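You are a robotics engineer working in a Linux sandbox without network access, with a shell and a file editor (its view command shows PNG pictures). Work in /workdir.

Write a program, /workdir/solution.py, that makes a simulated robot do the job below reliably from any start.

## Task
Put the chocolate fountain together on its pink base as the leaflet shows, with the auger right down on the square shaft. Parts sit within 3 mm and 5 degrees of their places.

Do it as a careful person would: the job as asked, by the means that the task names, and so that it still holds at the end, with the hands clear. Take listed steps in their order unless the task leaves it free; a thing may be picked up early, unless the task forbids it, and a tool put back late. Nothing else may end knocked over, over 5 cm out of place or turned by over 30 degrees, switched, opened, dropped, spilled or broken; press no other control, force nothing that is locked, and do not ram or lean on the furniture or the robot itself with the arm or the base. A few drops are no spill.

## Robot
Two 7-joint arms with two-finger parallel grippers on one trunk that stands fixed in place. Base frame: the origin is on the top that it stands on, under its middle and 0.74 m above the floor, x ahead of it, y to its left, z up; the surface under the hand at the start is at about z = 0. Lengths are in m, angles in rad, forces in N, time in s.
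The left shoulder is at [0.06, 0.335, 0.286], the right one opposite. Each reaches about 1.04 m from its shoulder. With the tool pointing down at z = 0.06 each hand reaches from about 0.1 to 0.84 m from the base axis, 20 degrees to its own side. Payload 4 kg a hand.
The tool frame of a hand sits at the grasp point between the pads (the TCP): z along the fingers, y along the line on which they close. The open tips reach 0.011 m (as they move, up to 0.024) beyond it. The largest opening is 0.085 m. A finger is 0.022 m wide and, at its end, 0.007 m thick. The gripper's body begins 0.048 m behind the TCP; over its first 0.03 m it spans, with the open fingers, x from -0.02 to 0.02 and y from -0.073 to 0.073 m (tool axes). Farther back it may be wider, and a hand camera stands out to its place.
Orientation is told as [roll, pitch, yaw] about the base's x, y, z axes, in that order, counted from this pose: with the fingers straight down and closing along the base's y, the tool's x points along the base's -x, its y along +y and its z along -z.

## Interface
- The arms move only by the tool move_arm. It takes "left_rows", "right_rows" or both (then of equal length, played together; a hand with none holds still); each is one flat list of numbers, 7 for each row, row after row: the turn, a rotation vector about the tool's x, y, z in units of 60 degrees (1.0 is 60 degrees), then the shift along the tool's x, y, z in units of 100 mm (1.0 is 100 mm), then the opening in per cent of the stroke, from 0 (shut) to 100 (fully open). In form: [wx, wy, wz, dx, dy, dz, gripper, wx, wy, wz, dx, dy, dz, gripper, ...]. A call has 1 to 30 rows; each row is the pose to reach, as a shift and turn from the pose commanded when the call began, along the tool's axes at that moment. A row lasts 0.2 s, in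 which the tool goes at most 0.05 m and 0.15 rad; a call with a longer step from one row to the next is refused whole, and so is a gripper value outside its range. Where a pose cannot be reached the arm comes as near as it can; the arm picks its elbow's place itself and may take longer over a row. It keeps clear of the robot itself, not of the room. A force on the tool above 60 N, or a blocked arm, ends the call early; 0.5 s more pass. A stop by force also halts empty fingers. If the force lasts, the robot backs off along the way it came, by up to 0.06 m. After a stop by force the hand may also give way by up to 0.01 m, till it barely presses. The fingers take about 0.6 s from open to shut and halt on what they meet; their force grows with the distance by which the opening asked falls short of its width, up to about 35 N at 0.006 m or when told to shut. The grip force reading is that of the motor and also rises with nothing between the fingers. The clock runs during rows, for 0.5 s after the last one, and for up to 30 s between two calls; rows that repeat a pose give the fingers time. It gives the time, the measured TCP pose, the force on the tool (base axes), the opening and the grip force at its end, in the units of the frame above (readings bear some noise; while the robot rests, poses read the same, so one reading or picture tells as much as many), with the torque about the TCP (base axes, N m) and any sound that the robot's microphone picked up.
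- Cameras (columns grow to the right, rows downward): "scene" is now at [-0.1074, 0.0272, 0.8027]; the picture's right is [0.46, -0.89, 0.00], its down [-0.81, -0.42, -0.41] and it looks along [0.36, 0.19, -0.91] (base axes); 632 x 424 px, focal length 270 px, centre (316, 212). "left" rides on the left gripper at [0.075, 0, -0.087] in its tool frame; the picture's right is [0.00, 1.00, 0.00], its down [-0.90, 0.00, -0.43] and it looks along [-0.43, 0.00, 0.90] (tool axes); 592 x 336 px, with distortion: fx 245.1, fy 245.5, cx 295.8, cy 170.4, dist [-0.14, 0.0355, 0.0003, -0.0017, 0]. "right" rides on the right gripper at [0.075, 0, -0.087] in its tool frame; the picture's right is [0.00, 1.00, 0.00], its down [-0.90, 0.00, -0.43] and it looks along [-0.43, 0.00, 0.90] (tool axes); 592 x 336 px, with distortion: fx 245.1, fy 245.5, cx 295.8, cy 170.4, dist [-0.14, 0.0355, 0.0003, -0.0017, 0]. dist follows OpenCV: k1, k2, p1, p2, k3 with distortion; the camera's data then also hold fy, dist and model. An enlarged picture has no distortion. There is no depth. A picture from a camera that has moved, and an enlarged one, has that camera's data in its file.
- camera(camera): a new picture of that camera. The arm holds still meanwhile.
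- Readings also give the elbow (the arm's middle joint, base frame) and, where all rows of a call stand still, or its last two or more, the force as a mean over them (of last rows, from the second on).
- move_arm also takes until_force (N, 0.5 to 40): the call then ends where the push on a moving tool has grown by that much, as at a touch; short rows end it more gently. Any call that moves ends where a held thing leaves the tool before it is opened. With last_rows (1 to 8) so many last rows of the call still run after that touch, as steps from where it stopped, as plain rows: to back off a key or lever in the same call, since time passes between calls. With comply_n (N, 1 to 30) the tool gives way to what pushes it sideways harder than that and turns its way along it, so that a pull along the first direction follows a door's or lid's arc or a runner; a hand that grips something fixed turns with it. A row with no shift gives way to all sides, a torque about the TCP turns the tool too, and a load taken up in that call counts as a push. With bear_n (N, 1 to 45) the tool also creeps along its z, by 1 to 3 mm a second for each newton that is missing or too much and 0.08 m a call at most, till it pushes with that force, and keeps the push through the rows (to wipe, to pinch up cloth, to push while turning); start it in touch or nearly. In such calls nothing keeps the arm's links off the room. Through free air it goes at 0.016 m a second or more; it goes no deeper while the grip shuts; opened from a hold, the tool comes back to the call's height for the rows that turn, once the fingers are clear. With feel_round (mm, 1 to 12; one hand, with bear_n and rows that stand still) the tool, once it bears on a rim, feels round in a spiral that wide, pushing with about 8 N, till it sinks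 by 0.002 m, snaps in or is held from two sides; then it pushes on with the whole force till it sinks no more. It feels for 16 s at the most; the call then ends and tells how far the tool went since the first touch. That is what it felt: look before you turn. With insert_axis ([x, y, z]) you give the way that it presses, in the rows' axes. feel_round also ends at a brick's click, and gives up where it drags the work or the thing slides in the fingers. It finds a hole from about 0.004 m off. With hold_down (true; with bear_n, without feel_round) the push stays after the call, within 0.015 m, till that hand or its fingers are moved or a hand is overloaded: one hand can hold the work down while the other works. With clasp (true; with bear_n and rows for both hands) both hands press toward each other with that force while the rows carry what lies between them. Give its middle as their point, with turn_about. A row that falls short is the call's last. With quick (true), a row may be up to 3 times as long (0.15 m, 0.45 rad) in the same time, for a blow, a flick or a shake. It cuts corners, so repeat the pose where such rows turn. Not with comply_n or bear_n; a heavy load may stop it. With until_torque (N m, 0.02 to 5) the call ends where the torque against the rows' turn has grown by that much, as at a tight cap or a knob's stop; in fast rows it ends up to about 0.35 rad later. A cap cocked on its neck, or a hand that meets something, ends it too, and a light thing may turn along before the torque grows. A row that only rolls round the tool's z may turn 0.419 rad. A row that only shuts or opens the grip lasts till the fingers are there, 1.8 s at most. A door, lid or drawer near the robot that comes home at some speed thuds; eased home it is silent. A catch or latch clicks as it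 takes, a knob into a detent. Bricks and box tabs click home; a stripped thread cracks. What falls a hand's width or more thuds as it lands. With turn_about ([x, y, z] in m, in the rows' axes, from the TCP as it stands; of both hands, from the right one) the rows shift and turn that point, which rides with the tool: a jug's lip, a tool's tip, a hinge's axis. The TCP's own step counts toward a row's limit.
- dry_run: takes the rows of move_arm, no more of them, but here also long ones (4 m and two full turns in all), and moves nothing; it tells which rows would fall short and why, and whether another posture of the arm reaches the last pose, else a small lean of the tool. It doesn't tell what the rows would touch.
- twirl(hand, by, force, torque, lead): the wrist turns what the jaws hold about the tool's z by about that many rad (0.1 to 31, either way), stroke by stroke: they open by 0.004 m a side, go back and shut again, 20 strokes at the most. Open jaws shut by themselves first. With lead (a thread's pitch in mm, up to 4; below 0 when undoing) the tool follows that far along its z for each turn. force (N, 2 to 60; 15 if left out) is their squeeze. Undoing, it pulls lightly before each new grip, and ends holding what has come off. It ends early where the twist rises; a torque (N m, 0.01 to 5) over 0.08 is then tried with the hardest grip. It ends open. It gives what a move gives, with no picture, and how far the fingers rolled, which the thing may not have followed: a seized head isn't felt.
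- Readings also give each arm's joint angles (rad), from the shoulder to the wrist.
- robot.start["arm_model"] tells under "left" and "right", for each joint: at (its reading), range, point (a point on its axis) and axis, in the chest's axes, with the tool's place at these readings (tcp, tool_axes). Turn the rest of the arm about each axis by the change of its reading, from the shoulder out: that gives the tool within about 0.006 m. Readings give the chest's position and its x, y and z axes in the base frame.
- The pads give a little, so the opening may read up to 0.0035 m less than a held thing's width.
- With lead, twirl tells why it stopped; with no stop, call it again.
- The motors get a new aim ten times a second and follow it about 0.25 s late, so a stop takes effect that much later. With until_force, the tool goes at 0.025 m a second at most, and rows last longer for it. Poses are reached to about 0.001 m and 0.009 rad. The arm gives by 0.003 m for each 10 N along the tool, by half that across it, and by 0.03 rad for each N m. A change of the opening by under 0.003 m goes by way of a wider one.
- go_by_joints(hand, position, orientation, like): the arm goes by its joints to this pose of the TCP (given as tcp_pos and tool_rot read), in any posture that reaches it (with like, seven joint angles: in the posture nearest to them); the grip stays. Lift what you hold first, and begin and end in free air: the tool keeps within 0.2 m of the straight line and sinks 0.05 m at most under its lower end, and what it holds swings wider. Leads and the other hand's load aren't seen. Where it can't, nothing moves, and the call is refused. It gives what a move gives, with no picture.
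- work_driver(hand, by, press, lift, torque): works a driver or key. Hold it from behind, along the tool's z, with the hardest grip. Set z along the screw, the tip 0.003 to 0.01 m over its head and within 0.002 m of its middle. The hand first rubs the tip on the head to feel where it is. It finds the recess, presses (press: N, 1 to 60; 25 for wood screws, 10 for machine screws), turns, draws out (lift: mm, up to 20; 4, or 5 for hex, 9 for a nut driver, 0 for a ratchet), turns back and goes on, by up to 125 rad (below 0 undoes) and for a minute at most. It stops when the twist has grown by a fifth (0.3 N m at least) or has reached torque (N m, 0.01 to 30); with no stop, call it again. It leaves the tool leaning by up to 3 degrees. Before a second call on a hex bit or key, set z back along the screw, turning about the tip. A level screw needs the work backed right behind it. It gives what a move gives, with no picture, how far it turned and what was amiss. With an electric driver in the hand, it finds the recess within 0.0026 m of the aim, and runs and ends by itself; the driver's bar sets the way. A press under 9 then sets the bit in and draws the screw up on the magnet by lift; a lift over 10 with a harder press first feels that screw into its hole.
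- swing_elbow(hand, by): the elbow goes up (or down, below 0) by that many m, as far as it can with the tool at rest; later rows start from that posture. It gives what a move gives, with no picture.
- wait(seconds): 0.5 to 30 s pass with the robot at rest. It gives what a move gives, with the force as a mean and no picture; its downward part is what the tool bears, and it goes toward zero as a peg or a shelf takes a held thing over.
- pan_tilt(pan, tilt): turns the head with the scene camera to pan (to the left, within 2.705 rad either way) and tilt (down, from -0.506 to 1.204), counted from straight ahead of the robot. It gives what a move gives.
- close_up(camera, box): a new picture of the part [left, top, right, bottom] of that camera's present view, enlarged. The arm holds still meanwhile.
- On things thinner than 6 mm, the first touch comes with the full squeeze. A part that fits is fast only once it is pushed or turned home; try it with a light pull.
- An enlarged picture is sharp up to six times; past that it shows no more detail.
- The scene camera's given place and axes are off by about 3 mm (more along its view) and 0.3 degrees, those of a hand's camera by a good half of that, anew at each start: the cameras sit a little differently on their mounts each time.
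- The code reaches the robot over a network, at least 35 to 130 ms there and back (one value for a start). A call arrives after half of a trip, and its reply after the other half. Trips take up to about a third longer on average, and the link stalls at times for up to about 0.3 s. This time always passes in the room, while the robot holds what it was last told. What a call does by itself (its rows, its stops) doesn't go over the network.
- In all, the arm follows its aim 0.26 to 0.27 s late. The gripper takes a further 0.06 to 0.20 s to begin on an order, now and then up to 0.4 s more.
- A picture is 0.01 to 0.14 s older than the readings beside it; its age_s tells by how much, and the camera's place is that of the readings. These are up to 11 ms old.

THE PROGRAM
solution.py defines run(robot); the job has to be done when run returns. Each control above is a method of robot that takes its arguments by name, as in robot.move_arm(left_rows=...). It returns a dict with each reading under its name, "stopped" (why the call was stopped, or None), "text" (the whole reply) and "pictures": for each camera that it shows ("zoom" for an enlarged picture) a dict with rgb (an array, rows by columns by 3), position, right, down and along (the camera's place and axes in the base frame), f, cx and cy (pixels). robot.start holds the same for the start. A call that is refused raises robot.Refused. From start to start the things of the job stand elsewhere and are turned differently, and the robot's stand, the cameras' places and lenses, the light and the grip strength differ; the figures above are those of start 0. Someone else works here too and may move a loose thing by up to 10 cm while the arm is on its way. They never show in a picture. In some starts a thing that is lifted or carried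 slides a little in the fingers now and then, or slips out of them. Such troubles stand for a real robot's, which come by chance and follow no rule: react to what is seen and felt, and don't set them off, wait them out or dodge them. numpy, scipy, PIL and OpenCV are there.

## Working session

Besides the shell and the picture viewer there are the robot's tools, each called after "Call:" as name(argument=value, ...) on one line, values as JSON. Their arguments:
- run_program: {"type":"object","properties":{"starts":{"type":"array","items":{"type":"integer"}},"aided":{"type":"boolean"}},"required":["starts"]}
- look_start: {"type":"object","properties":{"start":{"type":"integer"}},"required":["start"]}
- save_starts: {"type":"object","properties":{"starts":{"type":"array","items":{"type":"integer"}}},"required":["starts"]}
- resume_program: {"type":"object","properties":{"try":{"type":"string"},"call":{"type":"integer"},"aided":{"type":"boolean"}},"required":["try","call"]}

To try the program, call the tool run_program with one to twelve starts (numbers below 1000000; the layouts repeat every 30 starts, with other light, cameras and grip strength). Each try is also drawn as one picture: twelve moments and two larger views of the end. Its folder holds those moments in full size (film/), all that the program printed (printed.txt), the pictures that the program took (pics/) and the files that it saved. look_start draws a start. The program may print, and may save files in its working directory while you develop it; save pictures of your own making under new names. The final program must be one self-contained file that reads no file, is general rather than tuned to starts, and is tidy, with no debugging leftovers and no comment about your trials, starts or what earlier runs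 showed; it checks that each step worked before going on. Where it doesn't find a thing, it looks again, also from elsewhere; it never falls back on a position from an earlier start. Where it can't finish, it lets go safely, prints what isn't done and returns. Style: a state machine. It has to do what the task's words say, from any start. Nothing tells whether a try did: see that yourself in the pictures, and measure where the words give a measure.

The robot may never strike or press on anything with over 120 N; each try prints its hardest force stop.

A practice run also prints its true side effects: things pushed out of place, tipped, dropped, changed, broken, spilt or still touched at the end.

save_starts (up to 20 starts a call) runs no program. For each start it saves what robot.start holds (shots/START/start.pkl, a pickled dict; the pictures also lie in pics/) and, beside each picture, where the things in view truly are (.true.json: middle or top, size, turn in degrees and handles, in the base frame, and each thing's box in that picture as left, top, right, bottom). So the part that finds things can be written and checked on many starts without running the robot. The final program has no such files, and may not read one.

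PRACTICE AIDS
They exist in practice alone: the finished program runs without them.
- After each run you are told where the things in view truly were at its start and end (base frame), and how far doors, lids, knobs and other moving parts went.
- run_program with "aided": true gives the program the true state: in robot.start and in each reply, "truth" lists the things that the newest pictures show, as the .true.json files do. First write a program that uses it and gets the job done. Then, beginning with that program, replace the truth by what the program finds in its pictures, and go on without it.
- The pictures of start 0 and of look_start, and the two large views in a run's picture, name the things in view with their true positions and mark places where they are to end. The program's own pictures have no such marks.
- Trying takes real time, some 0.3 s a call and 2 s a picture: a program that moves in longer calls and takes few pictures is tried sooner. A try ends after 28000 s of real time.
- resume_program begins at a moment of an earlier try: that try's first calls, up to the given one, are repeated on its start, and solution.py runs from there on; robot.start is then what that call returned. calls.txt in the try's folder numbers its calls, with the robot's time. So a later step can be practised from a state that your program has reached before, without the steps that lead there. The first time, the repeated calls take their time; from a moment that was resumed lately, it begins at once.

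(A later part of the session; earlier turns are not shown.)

```bash
cd /workdir; sed -n 1,330p src/i_job.py
```

```text
# ---------------------------------------------------------------- the job

PATIENCE = 12        # how often a state may be entered for one part
GIVE = 0.0045        # how far the opening may differ from a held part's width
DRIFT = 0.007        # up to what shift of the stack only the hands' cameras are believed
ASIDES = np.vstack([np.zeros((2, 3))] + [polar(radius, np.arange(count) * 2 * np.pi / count, 0)
                                         for radius, count in ((0.0015, 6), (0.003, 10))])


class Job:
    """The state machine. A state is a method that does its share of the work and returns the next state."""

    def __init__(self, robot):
        self.rig, self.room = Rig(robot), Room()
        self.planner, self.eyes = Planner(self.rig, self.room), Eyes(self.rig, self.room)
        self.done = self.searches = self.truings = 0
        self.upset = self.holding = False
        self.calibrations = dict.fromkeys(HANDS, 3)
        self.hand = self.grasp = self.plan = self.gauged_by = None

    @property
    def step(self):
        return self.plan.errand.step

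    @property
    def part(self):
        return self.step.part

    @property
    def stack(self):
        return PARTS[:self.done + 1]

    @property
    def anchor(self):
        """The part of the stack on which the next one is centred."""
        return {BASE: BASE, BASIN: BASIN, AUGER: BASIN, CROWN: CROWN}.get(self.stack[-1], TOWER)

    def target(self, part):
        """Where a part is to sit: as near to the base's axis as its play allows."""
        step, middle = STEP_OF[part], self.room.poses[self.anchor][:2, 3]
        way = self.room.poses[BASE][:2, 3] - middle
        return upright(*middle + unit(way) * min(np.linalg.norm(way), step.play * MM), step.seat * MM)

    def sits(self, part, pose):
        seat = self.target(part)
        return apart(seat, pose) < 0.005 and -0.012 < pose[2, 3] - seat[2, 3] < 0.005 and lean_of(pose) < 5 * DEG

    def load(self):
        """The pose of the part in the hand."""
        return self.rig.tool(self.hand) @ np.linalg.inv(self.grasp)

    # ------------------------------------------------------------ moving and looking

    def go(self, hand, joints, *load):
        self.gauged_by = None
        for _ in range(2):
            route = self.planner.route(hand, joints, *load)
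            if route is not None and all(self.rig.swing(hand, posture) for posture in route[1:]):
                return True
        return False

    def withdraw(self, hand, goal, pace, **guard):
        """Moves an empty hand straight toward a pose, as far as the arm has room."""
        self.rig.follow(hand, [self.planner.way_out(hand, goal)], pace, **guard)

    def park(self, *hands):
        for hand in hands:
            if abs(self.rig.joints(hand) - REST).max() > 0.1 and not self.go(hand, REST):
                self.withdraw(hand, shifted(self.rig.tool(hand), 0.1 * UP), 0.005, until_force=5)
                if not self.go(hand, REST):
                    raise GiveUp(f"the {hand} arm finds no way to its rest")

    def look_at(self, hand, part, ranges, earlier=(), slants=(8, 40)):
        """Brings a hand's camera to where it sees a part, turned well away from earlier views."""
        self.park(other(hand))
        pose = self.room.poses[part]
        joints, eyes, costs = self.planner.views(hand, carry(pose, UP * part.height * 0.7)[0], ranges, slants)
        if earlier:
            headings = np.arctan2(eyes[:, 1, 0], eyes[:, 0, 0])
            costs -= 3 * np.min([abs(wrap(headings - np.arctan2(eye[1, 0], eye[0, 0]))) for eye in earlier], 0)
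        others = [thing for thing in self.room.poses if apart(self.room.poses[thing], pose) < 0.02]
        best = [index for index in np.argsort(costs)[:40]
                if self.room.hides(carry(pose, part.skin), eyes[index, :3, 3], others).mean() < 0.15]
        return any(self.go(hand, joints[index]) for index in best[:3])

    def look_over(self, centre, nearest, places, earlier=()):
        """Brings a camera to where it sees most places round a centre, away from earlier eyes. Gives its hand."""
        for hand in HANDS if centre[1] > 0 else HANDS[::-1]:
            self.park(other(hand))
            joints, eyes, costs = self.planner.views(hand, centre, (nearest, nearest + 0.2), (0, 50))
            sights = eyes[:, :3, 3] - centre
            costs += 10 * np.linalg.norm(sights, axis=1)
            if earlier:
                costs -= 4 * np.arccos(np.clip(unit(sights) @ unit(earlier - centre).T, 0.5, 1).max(1))
            best = np.argsort(costs)[:40]
            costs[best] -= [6 * np.mean(~self.room.hides(places, centre + sights[index])) for index in best]
            if any(self.go(hand, joints[index]) for index in np.argsort(costs)[:3]):
                return hand
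        return None

    def pursue(self, leads):
        """Follows the best leads with the hands' cameras, and enters the parts that it finds."""
        for lead in sorted(leads, key=lambda lead: -lead.score)[:4 * len(self.room.lost)]:
            if lead.part in self.room.lost and lead.pose is None:
                self.examine(lead)
            elif lead.part in self.room.lost and not self.room.clashes(lead.part, lead.pose):
                self.confirm(lead.part, lead.pose)

    def sweep(self, centre, places):
        """Scans the table round a centre with a hand's camera. Tells which of some places need no other look."""
        hand = self.look_over(centre, 0.36, places)
        if not hand:
            return np.ones(len(places), bool)
        seen = self.eyes.sees(self.rig.view(hand), places)
        tile = self.eyes.free_places(centre[:2] - 0.2, centre[:2] + 0.2, 0.003)
        self.pursue([lead for lead in self.eyes.scan(hand, [tile], self.upset) if lead.score > 0.42])
        return seen

    def examine(self, lead):
        """Looks from three sides for a part that may lie anyhow."""
        part, views, eyes, fits = lead.part, [], [], []
        ring = lead.centre + polar(lead.reach + 0.6 * part.size, np.arange(12) * np.pi / 6,
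                                   np.resize((-0.6, 0.6), 12) * part.size)
        while len(views) < 3 and (hand := self.look_over(lead.centre, 0.16 + lead.reach, ring, eyes)):
            views.append((self.eyes.explain(self.rig.zoom(hand, ring), self.stack), self.eyes.blocker()))
            eyes.append(views[-1][0].eye)
        while len(views) > 1 and len(fits) < 3 and not any(fit.worth() > 0.47 for fit in fits):
            fits.append(self.eyes.rummage(lead, views))
        best = max(fits, key=Fit.worth, default=None)
        if best and best.worth() > 0.47:
            self.room.enter(part, settled(part, best.pose))
        elif best and best.worth() > 0.25:
            self.confirm(part, settled(part, best.pose), eyes)

    def confirm(self, part, pose, earlier=()):
        """Enters a part where it seems to be, if it is seen there from yet another side."""
        hand = self.look_over(part.middle(pose), 0.2, carry(pose, part.skin), earlier)
        fit = hand and self.eyes.refit(hand, part, pose, 0.025)
        if fit and fit.worth() > (0.46 if part is AUGER else 0.38):
            self.room.enter(part, settled(part, fit.pose))

    def lose(self, *parts):
        self.room.lost.update(parts)
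        self.searches = 0
        return self.find

    def follow_stack(self):
        """Enters where the head camera sees the stack, if that has clearly been moved."""
        part, seen = self.stack[:2][-1], self.eyes.stack(self.stack)
        if seen is not None and apart(self.room.poses[part], seen) > DRIFT:
            self.eyes.move(self.stack, self.room.poses[part], seen)

    def check_auger(self):
        """The auger is easily knocked askew till the tower is over it. Then it counts as not yet put on."""
        if self.stack[-1] is AUGER:
            self.park(*HANDS)
            covered = TOWER in self.room.lost and self.eyes.standing("scene", TOWER, self.target(TOWER), 0.004)
            if not covered and not self.eyes.standing("scene", AUGER, self.room.poses[AUGER], 0.003):
                self.done, self.upset = self.done - 1, True
                self.room.lost.add(AUGER)

    def centre(self, aside):
        """Moves the part level to the stack's axis, or a little aside of it."""
        for _ in range(3):
            way = (self.target(self.part)[:3, 3] + aside - self.load()[:3, 3]) * (1, 1, 0)
            if abs(way).max() < 0.6 * MM or not self.rig.shift(self.hand, way, 0.004, until_force=4):
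                break

    def lower(self, height, aside, force=4):
        """Brings the part's foot straight down to a height, and tells whether it touched something before that."""
        drop = self.load()[2, 3] - height
        stages = int(np.ceil(drop / 0.034))
        for _ in range(stages):
            self.centre(aside)
            if not self.rig.shift(self.hand, -UP * drop / stages, 0.0012, until_force=force):
                return True
        return False

    def spin(self, angle, rows, **guard):
        """Turns the part about its own axis, and tells whether nothing stopped it."""
        turns = upright(0, 0, 0, np.linspace(0, angle, rows + 1)[1:])
        return self.rig.play(self.hand, self.load() @ turns @ self.grasp, **guard)

    def twist(self, angle):
        """Turns the auger under a light push, and tells whether its socket has dropped on the shaft or caught it."""
        start = self.load()
        for _ in range(2):
            down = -self.rig.tool(self.hand)[2, :3]
            if not self.spin(angle / 2, 25, bear_n=7, insert_axis=down.tolist(), until_torque=0.12):
                self.spin(-np.sign(angle) * 7 * DEG, 1)
                return True
            if self.load()[2, 3] < start[2, 3] - 0.006:
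                return True
        return False

    def shut(self):
        """Shuts the fingers, which centre the part between them, and tells by their opening whether they hold it."""
        seen = np.linalg.inv(self.rig.tool(self.hand)) @ self.room.poses[self.part]
        between = self.grasp[:3, 3] if self.step.wall else UP * self.step.fingertip * MM
        self.grasp = np.linalg.inv(shifted(seen, (0, -carry(seen, between)[0, 1], 0)))
        self.rig.grip(self.hand, 0)
        self.holding = abs(self.rig.opening(self.hand) - self.step.width * MM) < GIVE
        return self.holding

    def check_hold(self):
        if self.rig.opening(self.hand) < self.step.width * MM - GIVE:
            raise Dropped

    def measure_hold(self, right):
        """Measures how the part sits in the fingers and, if asked, sets it upright. Tells whether it was made out."""
        self.check_hold()
        self.room.poses[self.part] = self.load()
        fit = self.eyes.held(self.hand, self.part, self.grasp)
        if fit.sound():
            self.grasp = np.linalg.inv(fit.pose) @ self.rig.tool(self.hand)
        if right and lean_of(self.load()) > 0.8 * DEG:
            self.rig.follow(self.hand, [stood_up(self.load()) @ self.grasp], 0.01)
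        return fit.match > 0.28 or self.part is AUGER

    def touch_down(self):
        """Lowers the part till it bears on something."""
        height = carry(self.load(), self.part.skin)[:, 2].min()
        if self.rig.shift(self.hand, -UP * max(height - 0.015, 0), 0.005, until_force=4):
            self.rig.shift(self.hand, -UP * (min(height, 0.015) + 0.01), 0.0012, until_force=2.5)

    def let_go(self, opening):
        self.rig.grip(self.hand, opening)
        self.holding = False
        self.withdraw(self.hand, withdrawn(self.step, self.rig.tool(self.hand)), 0.012)

    # ------------------------------------------------------------ states: finding

    def survey(self):
        """Parks the arms out of the head camera's way, and finds the table and the leaflet."""
        self.room.ends, self.room.far = (-0.4, 0.4), 0.7
        for hand in HANDS:
            tool = self.rig.tool(hand)
            self.rig.follow(hand, [shifted(tool, UP * max(0.36 - tool[2, 3], 0))], 0.04)
            span = self.rig.arms[hand].balls(self.rig.joints(hand), STROKE)[0][:, 1]
            self.room.ends = min(self.room.ends[0], span.min() - 0.06), max(self.room.ends[1], span.max() + 0.06)
        self.park(*HANDS)
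        for pan, tilt in ((0, 1.1), (0.3, 1.0), (-0.3, 1.0), (0, 0.9)):
            picture = self.rig.turn_head(pan, tilt)
            table = find_table(picture)
            if table:
                self.room.ends, self.room.far = table
                self.room.leaflet = find_leaflet(picture, self.room)
            if self.room.leaflet is not None:
                return self.find
        raise GiveUp("the table and the leaflet were not found")

    def find(self):
        """Looks for the missing parts with the head camera, and with a hand's camera round where they last were."""
        self.park(*HANDS)
        self.searches += 1
        if self.searches > 3:
            raise GiveUp("not found: " + ", ".join(part.name for part in self.room.missing()))
        former = {part: self.room.poses.pop(part) for part in self.room.missing() if part in self.room.poses}
        leads = self.eyes.scan("scene", self.eyes.tiles(), self.upset)
        self.pursue([lead for lead in leads if lead.pose is not None])
        for part, pose in former.items():
            if part in self.room.lost and part.lowest(pose) < 0.01:
                self.sweep(pose[:3, 3], pose[:3, 3] * (1, 1, 0) + grid((-0.08, -0.08), (0.08, 0.08), 0.02))
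        leads = [lead for lead in leads if lead.pose is None]
        if self.upset and BASE in self.room.poses:
            foot, heights = self.room.poses[BASE][:3, 3], (0.056, 0.22 if TOWER in self.stack else 0.1)
            leads += [Lead(0.39, part, foot + UP * np.mean(heights), 0.1, heights) for part in self.room.missing()]
            fit = self.stack[-1] is BASIN and AUGER in self.room.lost and self.eyes.askew(AUGER, self.target(AUGER))
            if fit and fit.worth() > 0.3:
                self.confirm(AUGER, fit.pose)
        self.pursue(leads)
        return self.search if self.room.lost else self.prepare

    def search(self):
        """Looks for the missing parts with the hands' cameras, where the head camera does not see."""
        self.park(*HANDS)
        places = self.eyes.free_places((-1, -1), (1, 1), 0.02)
        unseen = places[~self.eyes.sees(self.rig.view("scene"), places)] if self.searches < 3 else places
        for _ in range(14):
            if not self.room.lost or len(unseen) < 3:
                break
            centre = unseen[(np.linalg.norm(unseen[:, None] - unseen, axis=-1) < 0.12).sum(1).argmax()]
            near = np.linalg.norm(unseen - centre, axis=1) < 0.2
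            near[near] = self.sweep(centre, unseen[near])
            unseen = unseen[~near & (np.linalg.norm(unseen - centre, axis=1) > 0.03)]
        self.upset |= bool(self.room.lost)
        return self.find if self.room.lost else self.prepare

    def calibrate(self):
        """Looks at the base from all round, to learn how a hand's camera sits, and then the head's."""
        hand, fits = max(HANDS, key=self.calibrations.get), []
        self.calibrations[hand] -= 1
        for ranges in ((0.22, 0.28), (0.14, 0.18)) * 2:
            if self.look_at(hand, BASE, ranges, [fit.picture.pose for fit in fits]):
                fits.append(self.eyes.standing(hand, BASE, self.room.poses[BASE], 0.012))
                if not fits[-1]:
                    return self.lose(BASE)
        if len(fits) > 2:
            pose, misfit = self.eyes.calibrate(hand, fits)
            if misfit < 0.5 * MM:
                self.calibrations[hand], self.gauged_by = 0, hand
                if not self.rig.mounts["scene"].any():
                    self.park(hand)
                    self.eyes.calibrate_scene(BASE, pose)
                self.room.poses[BASE] = pose
        return self.prepare

    # ------------------------------------------------------------ states: fetching

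    def errands(self):
        """What may be done next, in order of choice. What has fallen on the stack or over is first stood aside."""
        poses = self.room.poses
        strays = [step for step in STEPS[self.done:] if step.part.lowest(poses[step.part]) > 0.05]
        step = max(strays, key=lambda stray: stray.part.middle(poses[stray.part])[2], default=STEPS[self.done])
        errand = Errand(step, poses[step.part], self.target(step.part), self.stack, False)
        if lean_of(errand.start) > 40 * DEG:
            ways = [step.pinched(*waist) for waist in step.waists]
        else:
            ways = [replace(step, tilts=(0, 0, step.tilts[2]))]
        asides = [[replace(errand, aside=True, step=replace(way, slack=slack)) for way in ways] for slack in (24, 9)]
        return asides if strays or lean_of(errand.start) > 5 * DEG else [[errand]] + asides

    def prepare(self):
        """Chooses errand, hand and grasp."""
        if any(self.calibrations.values()):
            return self.calibrate
        poses = self.room.poses
        for part in PARTS[self.done + 1:]:
            if not self.sits(part, poses[part]):
                break
```

```bash
cd /workdir; cat src/f_plan.py
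```

```text
# ---------------------------------------------------------------- planning

HOVER = 0.09         # how far behind a grasp the hand begins to reach for it
SAG = 0.017          # how far a part may slide down in the fingers
OVER = 0.03          # how far above the stack a part arrives
LANDING = 0.05       # how far above the table a part arrives that is set aside
TWIST = 100 * DEG    # the turn within which the auger's socket must meet the square shaft
REST = np.array([0, -0.3, 0, 0.85, 0, 0.95, 0])
HEFTS = np.array([1, 1, 0.7, 0.8, 0.4, 0.5, 0.2])       # how much each joint's turn counts toward a way's length
LIFTS = (0.02, 0.04, 0.07, 0.1, 0.15, 0.25)
RISE = (0, 0.1, 0.3, 0.6)
WAY = 23             # poses on a flight


def stood_up(pose):
    return frame(pose[:3, 3], turn(unit(np.cross(pose[:3, 2], UP)) * lean_of(pose)) @ pose[:3, :3])


def withdrawn(step, tool, share=1.0):
    """A tool on its way back from a part let go. A finger within a bowl dips, so that the bowl slides off it."""
    dip = 50 * DEG * share * bool(step.wall)
    axes = turn(dip * unit(np.cross(UP, tool[..., :3, 2]))) @ tool[..., :3, :3]
    return frame(backed(tool, share * HOVER)[..., :3, 3] - 0.03 * dip * UP, axes)


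@dataclass
class Errand:
    """A part is to go from its start to its seat on the stack, or else aside, to stand on the table."""
    step: Step
    start: np.ndarray
    seat: np.ndarray
    stack: tuple
    aside: bool


@dataclass
class Plan:
    """Which hand runs an errand, how it grasps the part, and its posture where it hovers before that."""
    hand: str
    errand: Errand
    cost: float = np.inf
    grasp: np.ndarray = None
    joints: np.ndarray = None
    lift: np.ndarray = None


class Planner:
    """Chooses postures and paths by trying many at random."""

    def __init__(self, rig, room):
        self.rig, self.room = rig, room
        self.random = np.random.default_rng(1)

    def postures(self, hand, tools, near=None):
        """A posture for each tool pose, from a random or a near one, and whether it gets there with room to spare."""
        arm = self.rig.arms[hand]
        seeds = self.random.normal((0, 0.5, 0, 1.6, 0, 0.9, 0), (0.5, 0.3, 0.6, 0.3, 0.9, 0.9, 1.4), (len(tools), 7))
        way = tools[:, :3, 3] - arm.foot
        seeds[:, 0] += np.arctan2(way[:, 1], way[:, 0]) * arm.axes[0, 2]
        if near is not None:
            seeds[::2] = near[::2]
        joints, left = arm.solve(np.clip(seeds, arm.low + 0.3, arm.high - 0.3), tools, 22)
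        return joints, (left < 0.002) & (arm.freedom(joints) > 0.1)

    def from_robot(self, hand, points, rested):
        """From both arms' columns and from the other arm, as it stands or at rest."""
        tool, joints, _ = self.rig.arms[other(hand)].forward(REST if rested else self.rig.joints(other(hand)))
        corners = [joints[1], joints[3], joints[5], tool[:3, 3]]
        limbs = list(zip(corners, corners[1:], (0.065, 0.065, 0.1)))
        limbs += [(arm.foot, arm.foot + 0.3 * UP, 0.06) for arm in self.rig.arms.values()]
        return np.min([from_line(points, start, end) - radius for start, end, radius in limbs], 0)

    def clearance(self, hand, joints, opening, near=(), gone=(), rested=False):
        """The arm's least gap from room and robot, and that from the table and from the parts it works on."""
        centres, radii = self.rig.arms[hand].balls(joints, opening)
        gaps = self.room.distance(centres, near + gone)
        upper = len(radii) - LINK_BALLS // 2
        gaps[..., :upper] = np.minimum(gaps[..., :upper], self.from_robot(hand, centres[..., :upper, :], rested))
        palm = slice(PAD_BALLS, -LINK_BALLS - 2)
        folded = np.linalg.norm(centres[..., palm, None, :] - centres[..., None, upper:, :], axis=-1).min(-1)
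        gaps[..., palm] = np.minimum(gaps[..., palm], folded - radii[-1])
        close = np.minimum(centres[..., 2] - self.room.floor(), self.room.from_parts(centres, near)) - radii
        return (gaps - radii).min(-1), close[..., PAD_BALLS if near else 0:upper].min(-1)

    def gap(self, hand, joints, load=(), grasp=None):
        """The least gap of the arm, and of the part that it holds by a grasp, from all else."""
        gap = np.minimum(*self.clearance(hand, joints, self.rig.opening(hand), gone=load))
        for part in load:
            skin = carry(self.rig.arms[hand].forward(joints)[0] @ np.linalg.inv(grasp), part.skin)
            gaps = self.room.distance(skin, load), self.from_robot(hand, skin, False), skin[..., 2]
            gap = np.minimum(gap, np.min(gaps, (0, -1)))
        return gap

    def route(self, hand, goal, *load):
        """Postures between which the arm can go straight in its joints, from where it is to the goal."""
        arm, ends = self.rig.arms[hand], np.array([self.rig.joints(hand), goal])
        raised = [arm.solve(ends, shifted(arm.forward(ends)[0], rise * UP), 8)[0] for rise in (0.06, 0.15, 0.28)]
        weights = self.random.dirichlet((1, 1, 0.1 if load else 0.7), 40)
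        between = weights @ np.vstack([ends, REST]) + self.random.normal(0, 0.25, (40, 7))
        nodes = np.vstack(raised + [between])
        nodes = np.vstack([ends, nodes[(arm.freedom(nodes) > 0.05) & (self.gap(hand, nodes, *load) > 0.01)]])
        lengths = np.linalg.norm((nodes[:, None] - nodes) * HEFTS, axis=-1) + 0.1
        start_gap, goal_gap = self.gap(hand, ends, *load) - 0.003

        @lru_cache(None)
        def gaps(one, two):
            share = np.linspace(0, 1, int(lengths[one, two] / 0.03) + 2)[:, None]
            return self.gap(hand, nodes[one] + share * (nodes[two] - nodes[one]), *load)

        def free(one, two, margin):
            gone = np.linspace(0, lengths[one, two], len(gaps(one, two)))
            rise = min(0.1, 4 * margin) * gone
            needed = np.minimum(start_gap + rise if one == 0 else margin, goal_gap + rise[::-1] if two == 1 else margin)
            return (gaps(one, two) >= np.minimum(needed, margin)).all()

        for margin in (0.045, 0.025, 0.01, 0.004):
            costs = lengths.copy()
            for _ in range(120):
                before = shortest_path(costs, indices=0, return_predecessors=True)[1]
                if before[1] < 0:
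                    break
                path = [1]
                while path[0] != 0:
                    path.insert(0, before[path[0]])
                blocked = next((leg for leg in zip(path, path[1:]) if not free(*leg, margin)), None)
                if blocked is None:
                    return nodes[path]
                costs[blocked] = 0
        return None

    def way_out(self, hand, goal):
        """The last pose on the straight way to a goal before the arm would come too close to something."""
        tools = blend(self.rig.tool(hand), goal, np.linspace(0, 1, 10))
        postures = self.rig.arms[hand].track(self.rig.joints(hand)[None], tools[None])[0][0]
        gaps = self.clearance(hand, postures, self.rig.opening(hand), gone=PARTS)[0]
        return tools[np.logical_and.accumulate(gaps >= min(gaps[0], 0.004) - 0.003)][-1]

    def views(self, hand, point, ranges, slants, count=600):
        """Free postures whose camera sees a point from these ranges and slants; their cameras' poses and costs."""
        draw = self.random.uniform
        tilt = draw(-10, 50, count) * DEG
        axes = about_z(draw(-np.pi, np.pi, count)) @ turn(np.multiply.outer(tilt, (0, 1, 0))) @ FINGERS_DOWN
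        sight = unit(np.stack([draw(-0.4, 0.4, count), draw(-0.35, -0.05, count), np.ones(count)], -1))
        eyes = frame(axes=axes) @ self.rig.lenses[hand]
        way = (eyes[:, :3, :3] @ sight[..., None])[..., 0]
        eyes[:, :3, 3] = point - way * draw(*ranges, (count, 1))
        slant = np.arccos(-way[:, 2]) / DEG
        eyes = eyes[(slant > slants[0]) & (slant < slants[1])]
        arm, tools = self.rig.arms[hand], eyes @ np.linalg.inv(self.rig.lenses[hand])
        here = self.rig.joints(hand)
        near, left = arm.solve(np.tile(here, (len(tools), 1)), tools, 22)
        joints, fine = self.postures(hand, tools)
        joints, eyes = np.vstack([near, joints]), np.vstack([eyes, eyes])
        fine = np.append((left < 0.002) & (arm.freedom(near) > 0.1), fine)
        joints, eyes = joints[fine], eyes[fine]
        costs = 3 * dread(self.gap(hand, joints) - 0.015, 0.04) + dread(arm.freedom(joints), 0.4)
        costs += 0.3 * np.linalg.norm((joints - here) * (1, 1, 1, 1, 0.7, 0.7, 0.3), axis=1)
        fine = np.isfinite(costs)
        return joints[fine], eyes[fine], costs[fine]

    def flights(self, hand, errand, start, count):
        """Random paths of an upright part: lifted, carried in a bow round the shoulder, raised to above the stack."""
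        foot, share, normal = self.rig.arms[hand].foot, np.linspace(0, 1, WAY), self.random.normal
        one, two = (complex(*(pose[:3, 3] - foot)[:2]) for pose in (start, errand.seat))
        turns = (np.angle(two) - np.angle(one)) * share
        bows = normal(0, (0.09, 0.04), (count, 2)) * self.random.choice((0.1, 0.6, 1), (count, 1))
        track = (np.interp(share, (0, 1), (abs(one), abs(two))) * np.exp(1j * (np.angle(one) + turns))
                 + 1j * np.exp(1j * np.angle(two - one)) * (bows @ np.sin(np.outer((1, 2), np.pi * share))))
        near = np.clip(1 - (abs(track - two) - errand.step.part.radius - BASIN.radius - 0.015) / 0.08, 0, 1)
        lifts = self.random.choice(LIFTS, (count, 1), p=(0.35, 0.25, 0.15, 0.1, 0.08, 0.07))
        heights = lifts + np.maximum(errand.step.entry * MM + OVER - lifts, 0) * near
        sweeps = turns * self.random.random((count, 1)) + normal(0, 0.9, (count, 1)) * share
        way = frame(foot + polar(abs(track), np.angle(track), heights), about_z(sweeps) @ start[:3, :3])
        return np.concatenate([shifted(start, (heights[:, :1] * RISE)[..., None] * UP), way], 1)

    def exposure(self, part, flights):
        """The cost of carrying a part high, far, or over other things."""
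        places = flights[:, -WAY:, :3, 3]
        gaps = self.room.distance(places * (1, 1, 0) + 0.02 * UP, (part,)) - part.radius
        lengths = np.linalg.norm(np.diff(places[..., :2], axis=1), axis=-1)
        return (lengths * (1 + 8 * np.clip(1 - gaps[:, 1:] / 0.03, 0, 1))).sum(1) + 15 * places[..., 2].mean(1)

    def deliveries(self, hand, errand, joints, grasp, start):
        """Draws a flight for each posture and grasp, and tells what each costs up to the hand's retreat."""
        arm, step, part = self.rig.arms[hand], errand.step, errand.step.part
        flights = self.flights(hand, errand, start, len(joints))
        drops = np.outer(step.seat * MM - flights[:, -1, 2, 3], np.linspace(0.2, 1, 5))
        down = shifted(flights[:, -1:], drops[..., None] * UP)
        twists = upright(0, 0, 0, TWIST * np.sin(np.linspace(0, np.pi, 17 * (part is AUGER))))
        tools = np.concatenate([flights, down, down[:, -1:] @ twists], 1) @ grasp[:, None]
        retreats = backed(tools[:, -1:], np.array([0.5, 1]) * HOVER)
        postures, fine = arm.track(joints, np.concatenate([tools, retreats], 1))
        strides = np.diff(postures, axis=1) * (1, 1, 1, 1, 1, 1, 0.4)
        rough = (arm.strain(postures) + 0.12 * np.linalg.norm(strides, axis=-1).sum(1)
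                 + 3 * np.maximum(abs(strides).max((1, 2)) - 0.3, 0) + self.exposure(part, flights))
        costs = np.full(len(joints), np.inf)
        best = np.array([index for index in np.argsort(rough) if fine[index] and np.isfinite(rough[index])])
        for batch in (best[first:first + 40] for first in range(0, len(best), 40)):
            if costs.min() < rough[batch[0]] + 0.3:
                break
            far, close = self.clearance(hand, postures[batch], step.width * MM + 0.008, errand.stack, (part,), True)
            skin = carry(flights[batch, -WAY:], part.skin - SAG * UP * (part.skin[:, 2:] < 2 * MM))
            load = np.minimum(self.room.distance(skin, errand.stack + (part,)), self.from_robot(hand, skin, True))
            costs[batch] = (rough[batch] + 4 * dread(far.min(1) - 0.003, 0.03) + dread(close.min(1), 0.008)
                            + 4 * dread(load.min((1, 2)) - 0.008, 0.03)
                            + dread(self.room.from_parts(skin, errand.stack).min((1, 2)) - 0.006, 0.006))
        return flights, costs

    def landings(self, hand, errand, starts, grasp):
        """Draws a way of standing the part on the table for each posture and grasp: the posture above it, the cost."""
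        arm, step, part, count = self.rig.arms[hand], errand.step, errand.step.part, len(grasp)
        places = grid((0.15, self.room.ends[0] + 0.15), (0.55, self.room.ends[1] - 0.15), 0.02)
        reach = np.min([np.linalg.norm(places - arm.foot, axis=1) for arm in self.rig.arms.values()], 0)
        way = np.linalg.norm(places[:, :2] - errand.seat[:2, 3], axis=1)
        costs = (4 * dread(self.room.distance(places + 0.02 * UP, (part,)) - part.radius - 0.02, 0.1)
                 + 4 * dread(reach - 0.2, 0.15) + 3 * abs(way - 0.27))
        odds = np.exp(-2 * costs)
        drawn = self.random.choice(len(places), count, p=odds / odds.sum())
        most = 95 if lean_of(errand.start) > 140 * DEG and len(RESTS[part]) > 2 else step.steady
        leans = self.random.uniform(0.7 if step.wall else -0.2, 1, count).clip(0) * most
        tipped = turn(unit(np.cross(UP, grasp[:, :3, 2])) * leans[:, None] * DEG)
        tipped[3::4], leans[3::4] = errand.start[:3, :3], 240      # as a last resort it is laid down as it lay
        axes = about_z(self.random.uniform(-np.pi, np.pi, count)) @ tipped
        tools = frame(places[drawn] - UP * (axes[:, 2] @ part.skin.T).min(1)[:, None], axes) @ grasp
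        joints, fine = self.postures(hand, shifted(tools, LANDING * UP), starts)
        postures, tracked = arm.track(joints, np.stack([withdrawn(step, tools, share) for share in (0, 0.5, 1)], 1))
        far, close = self.clearance(hand, np.hstack([joints[:, None], postures]), step.spread, (), (part,), True)
        costs = (costs[drawn] + leans / 40 + 3 * (leans > step.steady) + arm.strain(postures)
                 + 4 * dread(far.min(1) - 0.005, 0.03) + dread(close.min(1) + 0.002, 0.012)
                 + 0.7 * np.linalg.norm((joints - starts) * HEFTS, axis=1))
        return joints, np.where(fine & tracked, costs, np.inf)

    def lifts(self, hand, errand, joints, grasp):
        """Draws a way of lifting the part from where it lies for each posture and grasp, and tells what each costs."""
        arm, step, part, start = self.rig.arms[hand], errand.step, errand.step.part, errand.start
        skin = carry(start, part.skin)
        threaded = np.linalg.norm(part.middle(start)[:2] - errand.seat[:2, 3]) < 0.02
        lifts = self.random.normal(0, 0.06, (len(joints), 3)) * self.random.choice((0, not threaded), (len(joints), 1))
        lifts[:, 2] = max(0.1, threaded * (step.entry * MM + 0.03 - skin[:, 2].min()))
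        ways = lifts[:, None] * np.array([0.05, 0.12, 0.25, 0.4, 0.6, 0.8, 1])[:, None]
        postures, fine = arm.track(joints, shifted((start @ grasp)[:, None], ways))
        far, close = self.clearance(hand, postures, step.width * MM, errand.stack, (part,), True)
        load = self.room.distance(skin + ways[:, :, None], (part,)).min(-1)
        return lifts, np.where(fine, dread(np.minimum(far, close).min(1), 0.01) + arm.strain(postures)
                               + np.clip(1 - load / 0.004, 0, 1).sum(1) + 3 * np.hypot(*lifts.T[:2]), np.inf)

    def holds(self, errand, count):
        """Random grasps of the part where the hand has room, and what speaks against each."""
        step, part, draw = errand.step, errand.step.part, self.random.uniform
        least, best, most = np.array(step.tilts) * DEG
        tilts = np.where(draw(size=count) < 0.3, best, draw(least, most, count))
        yaws = draw(-np.pi, np.pi, count)
        yaws -= wrap(yaws, part.period) if part is BASIN else 0
        grasp, costs = grasps(step, yaws, tilts), 1.2 * abs(tilts - best)
        if step.wall:
            grasp, costs = nips(step, yaws) @ upright(0, 0, 0, np.pi * (draw(size=count) < 0.5)), np.full(count, 1.4)
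        elif lean_of(errand.start) > 40 * DEG:
            up, count = errand.start[2, :3], 5 * count
            yaws = np.arctan2(up[1], up[0]) + self.random.normal(0, 0.25 / max(np.hypot(*up[:2]), 0.1), count)
            tilts, bites = lean_of(errand.start) + draw(-1.3, 1.3, count), draw(0.003, 0.014, count)
            grasp = pinches(step, yaws, tilts, bites) @ upright(0, 0, 0, np.pi * (draw(size=count) < 0.5))
            flush = part.distance(carry(grasp, hand_balls(step.width * MM)[:PAD_BALLS, :3])).min(1) > 2.5 * MM
            grasp, costs = grasp[flush], 1.4 - 100 * bites[flush]
        balls = np.vstack([hand_balls(step.spread), hand_balls(step.width * MM)[:PAD_BALLS]])
        for back in (0, 0.012, 0.024, 0.04):
            centres = carry(backed(errand.start @ grasp, back), balls[:, :3])
            things, table = (np.array([self.room.distance(centres, (part,)), centres[..., 2]]) - balls[:, 3]).min(-1)
            costs = costs + dread(things - MM, 0.01) + dread(table, 0.005)
            free = np.flatnonzero(np.isfinite(costs))[:700]
            grasp, costs = grasp[free], costs[free]
        return grasp, costs

    def fetch(self, hand, errand, count):
        """The best way that this hand has of grasping the part such that it can also deliver it."""
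        arm, step, plan = self.rig.arms[hand], errand.step, Plan(hand, errand)
        grasp, costs = self.holds(errand, count)
        joints, fine = self.postures(hand, errand.start @ grasp)
        if not fine.any():
            return plan
        grasp, costs = grasp[fine], costs[fine]
        postures, fine = arm.track(joints[fine], backed((errand.start @ grasp)[:, None], np.linspace(0, HOVER, 4)))
        far, close = self.clearance(hand, postures, step.spread, (step.part,) + errand.stack * errand.aside, (), True)
        costs += 4 * dread(far.min(1) - 0.002, 0.03) + dread(close.min(1), 0.008) + arm.strain(postures)
        costs[~fine] = np.inf
        if not np.isfinite(costs).any():
            return plan
        odds = np.exp(costs.min() - costs)
        drawn = self.random.choice(len(costs), count, p=odds / odds.sum())
        grasp, postures, costs, lifts = grasp[drawn], postures[drawn], costs[drawn], np.zeros((count, 3))
        if errand.aside:
            lifts, effort = self.lifts(hand, errand, postures[:, 0], grasp)
            landings = self.landings(hand, errand, np.repeat(postures[:, 0], 4, 0), np.repeat(grasp, 4, 0))[1]
            costs += effort + landings.reshape(-1, 4).min(1)
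        else:
            costs += self.deliveries(hand, errand, postures[:, 0], grasp, errand.start)[1]
        best = costs.argmin()
        return Plan(hand, errand, costs[best], grasp[best], postures[best, -1], lifts[best])

    def delivery(self, hand, errand, grasp):
        """The best flight for the part that the hand has just taken, or None."""
        start = self.rig.tool(hand) @ np.linalg.inv(grasp)
        for count in (500, 1500):
            joints = np.tile(self.rig.joints(hand), (count, 1))
            flights, costs = self.deliveries(hand, errand, joints, np.tile(grasp, (count, 1, 1)), start)
            if np.isfinite(costs.min()):
                return flights[costs.argmin()]
        return None

    def landing(self, hand, errand, grasp):
        """The best postures from which to set down the part that the hand holds."""
        joints, costs = self.landings(hand, errand, np.tile(self.rig.joints(hand), (6000, 1)),
                                      np.tile(grasp, (6000, 1, 1)))
        return joints[np.argsort(costs)[:min(4, np.isfinite(costs).sum())]]
```

```bash
cd /workdir; sed -n 330,560p src/i_job.py; ls runs/042_start21 runs/042_start21/film; cat runs/042_start21/calls.txt | head -40 | cut -c1-150
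```

```text
                break
            poses[part] = upright(*poses[part][:2, 3], STEP_OF[part].seat * MM, yaw_of(poses[part]))
            self.done += 1
        else:
            return self.finish
        if gone := self.eyes.gone(PARTS[self.done + 1:] if self.done else PARTS):
            return self.lose(*gone)
        for errands in self.errands():
            plans = []
            for count in (600, 2000):
                if all(plan.cost > 6.5 for plan in plans):
                    plans += [self.planner.fetch(hand, errand, count) for hand in HANDS for errand in errands]
            plan = min(plans, key=lambda plan: plan.cost + 0.5 * (plan.hand != self.gauged_by))
            if np.isfinite(plan.cost):
                self.plan, self.hand = plan, plan.hand
                return self.approach if plan.errand.aside else self.gauge
        self.upset = True
        return self.lose(*(part for part in PARTS[self.done + 1:] if apart(poses[part], errands[0].start) < 0.12))

    def gauge(self):
        """Measures the stack with the hand that is to put the next part on, till two findings agree."""
        known = self.room.poses[self.anchor]
        findings, earlier = [known], []
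        for _ in range(3):
            if earlier or self.gauged_by != self.hand:
                self.look_at(self.hand, self.anchor, (0.14, 0.22), earlier, (17, 40))
            earlier.append(self.rig.view(self.hand).pose)
            fit = self.eyes.standing(self.hand, self.anchor, known, DRIFT)
            if not fit:
                break
            if any(apart(fit.pose, finding) < 0.0025 for finding in findings):
                if apart(fit.pose, known) > DRIFT / 2:
                    self.eyes.move(self.stack, known, frame(fit.pose[:3, 3], known[:3, :3]))
                if self.anchor is not BASE or apart(fit.pose, known) > MM:
                    self.room.poses[self.anchor] = fit.pose
                return self.approach
            findings.append(fit.pose)
        self.park(self.hand)
        self.follow_stack()
        return self.prepare

    def approach(self):
        """Brings the open fingers round the part, looking at it on the way."""
        part, hand, self.grasp = self.part, self.hand, self.plan.grasp
        self.park(other(hand))
        self.rig.grip(hand, self.step.spread)
        if not self.go(hand, self.plan.joints):
            return self.prepare
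        for distance in (0.035, 0.0):
            before = self.room.poses[part]
            fit = self.eyes.refit(hand, part, before, 0.012 if distance else 0.003)
            if not fit:
                self.rig.follow(hand, [backed(before @ self.grasp, HOVER)])
                return self.lose(part)
            spin = yaw_of(np.linalg.inv(fit.pose) @ before)
            self.grasp = upright(0, 0, 0, spin - wrap(spin, part.period) if part is BASIN else spin) @ self.grasp
            self.room.poses[part] = fit.pose
            tool = fit.pose @ self.grasp
            if distance:
                self.rig.follow(hand, [backed(tool, HOVER - 0.01)])
            self.rig.follow(hand, [backed(tool, distance)], 0.005, until_force=4)
            if offset(self.rig.tool(hand), backed(tool, distance))[0] > 0.004:
                self.rig.follow(hand, [backed(tool, HOVER)])
                return self.prepare
        return self.take

    def take(self):
        """Sees whether the stack has been moved, and shuts the fingers on the part."""
        if not self.plan.errand.aside:
            self.follow_stack()
        if not self.shut():
            self.let_go(self.step.spread)
            return self.lose(self.part)
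        self.truings = 4 if self.part in (TOWER, STABILISER) else 0
        return self.remove if self.plan.errand.aside else self.bring

    # ------------------------------------------------------------ states: putting on

    def bring(self):
        """Carries the part to above the stack."""
        self.plan.errand.seat = self.target(self.part)
        flight = self.planner.delivery(self.hand, self.plan.errand, self.grasp)
        if flight is None or not self.rig.follow(self.hand, flight @ self.grasp, 0.02):
            self.plan.lift = 0.05 * UP
            return self.remove
        return self.align

    def align(self):
        """Sets the part upright over the stack, wherever that and the part in the fingers have got to."""
        if not self.measure_hold(True) or (self.part is BASIN and self.eyes.stray_pink() > 0.025 ** 2):
            self.plan.lift = 0.045 * UP
            return self.remove
        if self.part is not BASIN:
            self.follow_stack()
        return self.insert

    def insert(self):
        """Lowers the part by touch. Where it catches, it is lifted a little and tried a little aside."""
        seat, home = self.step.seat * MM, yaw_of(self.load())
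        self.lower(self.step.entry * MM + 0.007, np.zeros(3))
        for aside in ASIDES:
            touched, caught = self.lower(seat - 0.008, aside), False
            if self.part is AUGER and self.load()[2, 3] > seat + self.step.run * MM:
                caught = self.twist(TWIST if abs(wrap(yaw_of(self.load()) - home)) < TWIST / 2 else -TWIST)
                touched = self.lower(seat - 0.008, aside, 6)
            self.check_hold()
            if not touched:
                break
            if self.load()[2, 3] < seat + (SAG + MM if caught else self.step.run * MM):
                return self.ease if self.part is AUGER else self.release
            self.rig.shift(self.hand, 0.004 * UP, 0.004)
        self.plan.lift = UP * (self.step.entry * MM + OVER - self.load()[2, 3])
        return self.remove

    def ease(self):
        """Turns the auger to both ends of its play on the square shaft, and leaves it halfway between them."""
        ends = []
        for way in (-1, 1):
            if self.spin(way * 36 * DEG, 28, until_torque=0.12):
                return self.insert
            ends.append(yaw_of(self.load()))
        self.spin(wrap(ends[0] - ends[1]) / 2, 6)
        return self.release

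    def release(self):
        self.let_go(self.rig.opening(self.hand) + 0.016)
        return self.verify

    def verify(self):
        """Checks that the part is in its seat, by one clear view or by two doubtful ones from different sides."""
        self.room.poses[self.part] = seat = self.target(self.part) @ upright(0, 0, 0, yaw_of(self.load()))
        self.gauged_by, self.plan.joints, sureness, earlier = self.hand, self.rig.joints(self.hand), 0.0, []
        for _ in range(4):
            if earlier:
                self.look_at(self.hand, self.part, (0.17, 0.26), earlier, (25, 55))
            earlier.append(self.rig.view(self.hand).pose)
            fit = self.eyes.standing(self.hand, self.part, seat, 0.003)
            sureness += fit.match if fit and self.sits(self.part, fit.pose) and abs(fit.rise) < 0.006 else 0
            if sureness > 0.5:
                self.room.poses[self.part] = upright(*fit.pose[:2, 3], seat[2, 3], yaw_of(seat))
                off_middle = self.truings and apart(fit.pose, seat) > (1.6 - 0.15 * self.truings) * MM
                return self.true_up if off_middle else self.prepare
        return self.review

    def true_up(self):
        """Takes a part again that has much play and sits off the middle, to set it nearer to the base's axis."""
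        self.truings -= 1
        tool = self.room.poses[self.part] @ self.grasp
        if not self.go(self.hand, self.plan.joints):
            return self.prepare
        if not self.rig.follow(self.hand, [backed(tool, HOVER - 0.02), tool], 0.005, until_force=4) or not self.shut():
            self.truings = 0
            return self.release
        self.rig.shift(self.hand, 0.003 * UP, 0.003)
        return self.insert

    # ------------------------------------------------------------ states: putting right

    def remove(self):
        """Lifts the part out and carries it to above a free place on the table."""
        if self.rig.shift(self.hand, self.plan.lift, 0.005, until_force=12):
            self.measure_hold(False)
            errand = replace(self.plan.errand, start=self.load())
            landings = self.planner.landing(self.hand, errand, self.grasp)
            if any(self.go(self.hand, joints, (self.part,), self.grasp) for joints in landings):
                return self.set_down
        self.touch_down()
        return self.recover

    def set_down(self):
        """Stands the part on the table, or lets it tip on to its foot or its side."""
        self.measure_hold(lean_of(self.load()) < (5 if self.step.steady else 40) * DEG)
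        self.touch_down()
        self.room.poses[self.part] = pose = self.load()
        self.let_go(self.step.spread)
        fit = lean_of(pose) < 5 * DEG and self.eyes.standing(self.hand, self.part, upright(*pose[:2, 3]), 0.008)
        if not fit:
            return self.review
        self.room.poses[self.part] = fit.pose
        self.check_auger()
        return self.lose() if self.room.lost else self.prepare

    def recover(self):
        """The part is out of the fingers. If it was on its way down, it may have dropped into its seat."""
        threaded = apart(self.load(), self.target(self.part)) < 0.005 and not self.plan.errand.aside
        self.let_go(self.step.spread)
        return self.verify if threaded and self.part is not AUGER else self.review

    def review(self):
        """The part has fallen, and may have knocked others: draws back and sees what is still in place."""
        self.upset = True
        self.room.lost.add(self.part)
        self.room.poses.pop(self.part, None)
        tool = self.rig.tool(self.hand)
        self.withdraw(self.hand, shifted(tool, UP * max(0.25 - tool[2, 3], 0)), 0.005, until_force=5)
        self.park(*HANDS)
        self.follow_stack()
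        self.check_auger()
        known = [part for part in PARTS[self.done + 1:] if part not in self.room.lost]
        return self.lose(*self.eyes.gone(known))

    def finish(self):
        self.park(*HANDS)
        print("The fountain is together.")

    def abandon(self, reason):
        """Says what is not done, lets go of what it holds, and draws the arms back."""
        print(f"Stopped: {reason}. Not put on: {', '.join(part.name for part in PARTS[self.done + 1:]) or 'nothing'}.")
        with suppress(GiveUp, Dropped, self.rig.robot.Refused):
            if self.holding:
                self.touch_down()
                self.let_go(self.step.spread)
            self.park(*HANDS)


def run(robot):
    job, visits = Job(robot), Counter()
    state = job.survey
    while state:
        visits[state, job.done] += 1
        try:
            if visits[state, job.done] > PATIENCE:
                raise GiveUp(f"no progress at '{state.__name__}'")
            state = state()
        except Dropped:
            state = job.recover
        except (GiveUp, robot.Refused) as reason:
            state = job.abandon(reason)
runs/042_start21:
calls.txt
film
film.png
pics
printed.txt
solution.py

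runs/042_start21/film:
00_0s.png
01_22s.png
02_48s.png
03_74s.png
04_105s.png
05_142s.png
06_193s.png
07_245s.png
08_337s.png
09_428s.png
10_554s.png
11_656s.png
1 0.8 s move_arm
2 1.7 s move_arm
3 3.5 s go_by_joints
4 7.7 s go_by_joints
5 11.9 s go_by_joints
6 16.3 s go_by_joints
7 20.5 s go_by_joints
8 21.8 s pan_tilt
9 21.9 s camera
10 24.1 s close_up
11 25.5 s close_up
12 26.4 s close_up
13 27.3 s close_up
14 30.6 s close_up
15 32.1 s close_up
16 35.8 s close_up
17 36.5 s close_up
18 36.6 s close_up
19 37.1 s close_up
20 37.3 s close_up
21 38.0 s close_up
22 38.6 s close_up
23 38.8 s close_up
24 39.3 s close_up
25 39.5 s close_up
26 39.6 s close_up
27 40.2 s close_up
28 42.6 s go_by_joints
29 44.8 s go_by_joints
30 45.0 s close_up
31 48.2 s go_by_joints
32 50.4 s go_by_joints
33 53.5 s go_by_joints
34 55.6 s go_by_joints
35 55.7 s close_up
36 59.1 s go_by_joints
37 61.2 s go_by_joints
38 63.8 s go_by_joints
39 66.3 s go_by_joints
40 66.4 s close_up
```

Call:
look_start(start=21)

```text
time: 0.0
left_tcp_pos: [0.4329, 0.329, 0.3399]
left_tool_rot: [0.0, -0.002, 0.0]
left_force: [-0.5, 0.1, -0.5]
left_torque: [-0.03, -0.01, 0.01]
left_opening: 0.0852
left_grip_force: 0.1
left_joint angles: [2.101, -0.609, 1.44, 1.618, 0.604, 1.606, 2.477]
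left_elbow: [0.1899, 0.5275, 0.6348]
right_tcp_pos: [0.3763, 0.0006, 0.3563]
right_tool_rot: [0.0, 0.0, 0.0]
right_force: [0.0, -0.4, -0.6]
right_torque: [0.02, -0.02, 0.01]
right_opening: 0.0853
right_grip_force: 0.0
right_joint angles: [0.798, 0.347, -0.012, 1.272, 0.003, 1.52, 2.334]
right_elbow: [0.1645, -0.2295, 0.6809]
chest position: [0.0003, -0.0001, 0.286]
chest axes: [[1.0, -0.0002, 0.0], [0.0002, 1.0, 0.0], [0.0, 0.0, 1.0]]
head pan, tilt: [0.19, 1.15]
pictures: runs/043_start21/pics/000_scene.png, runs/043_start21/pics/000_right.png, runs/043_start21/pics/000_left.png
```

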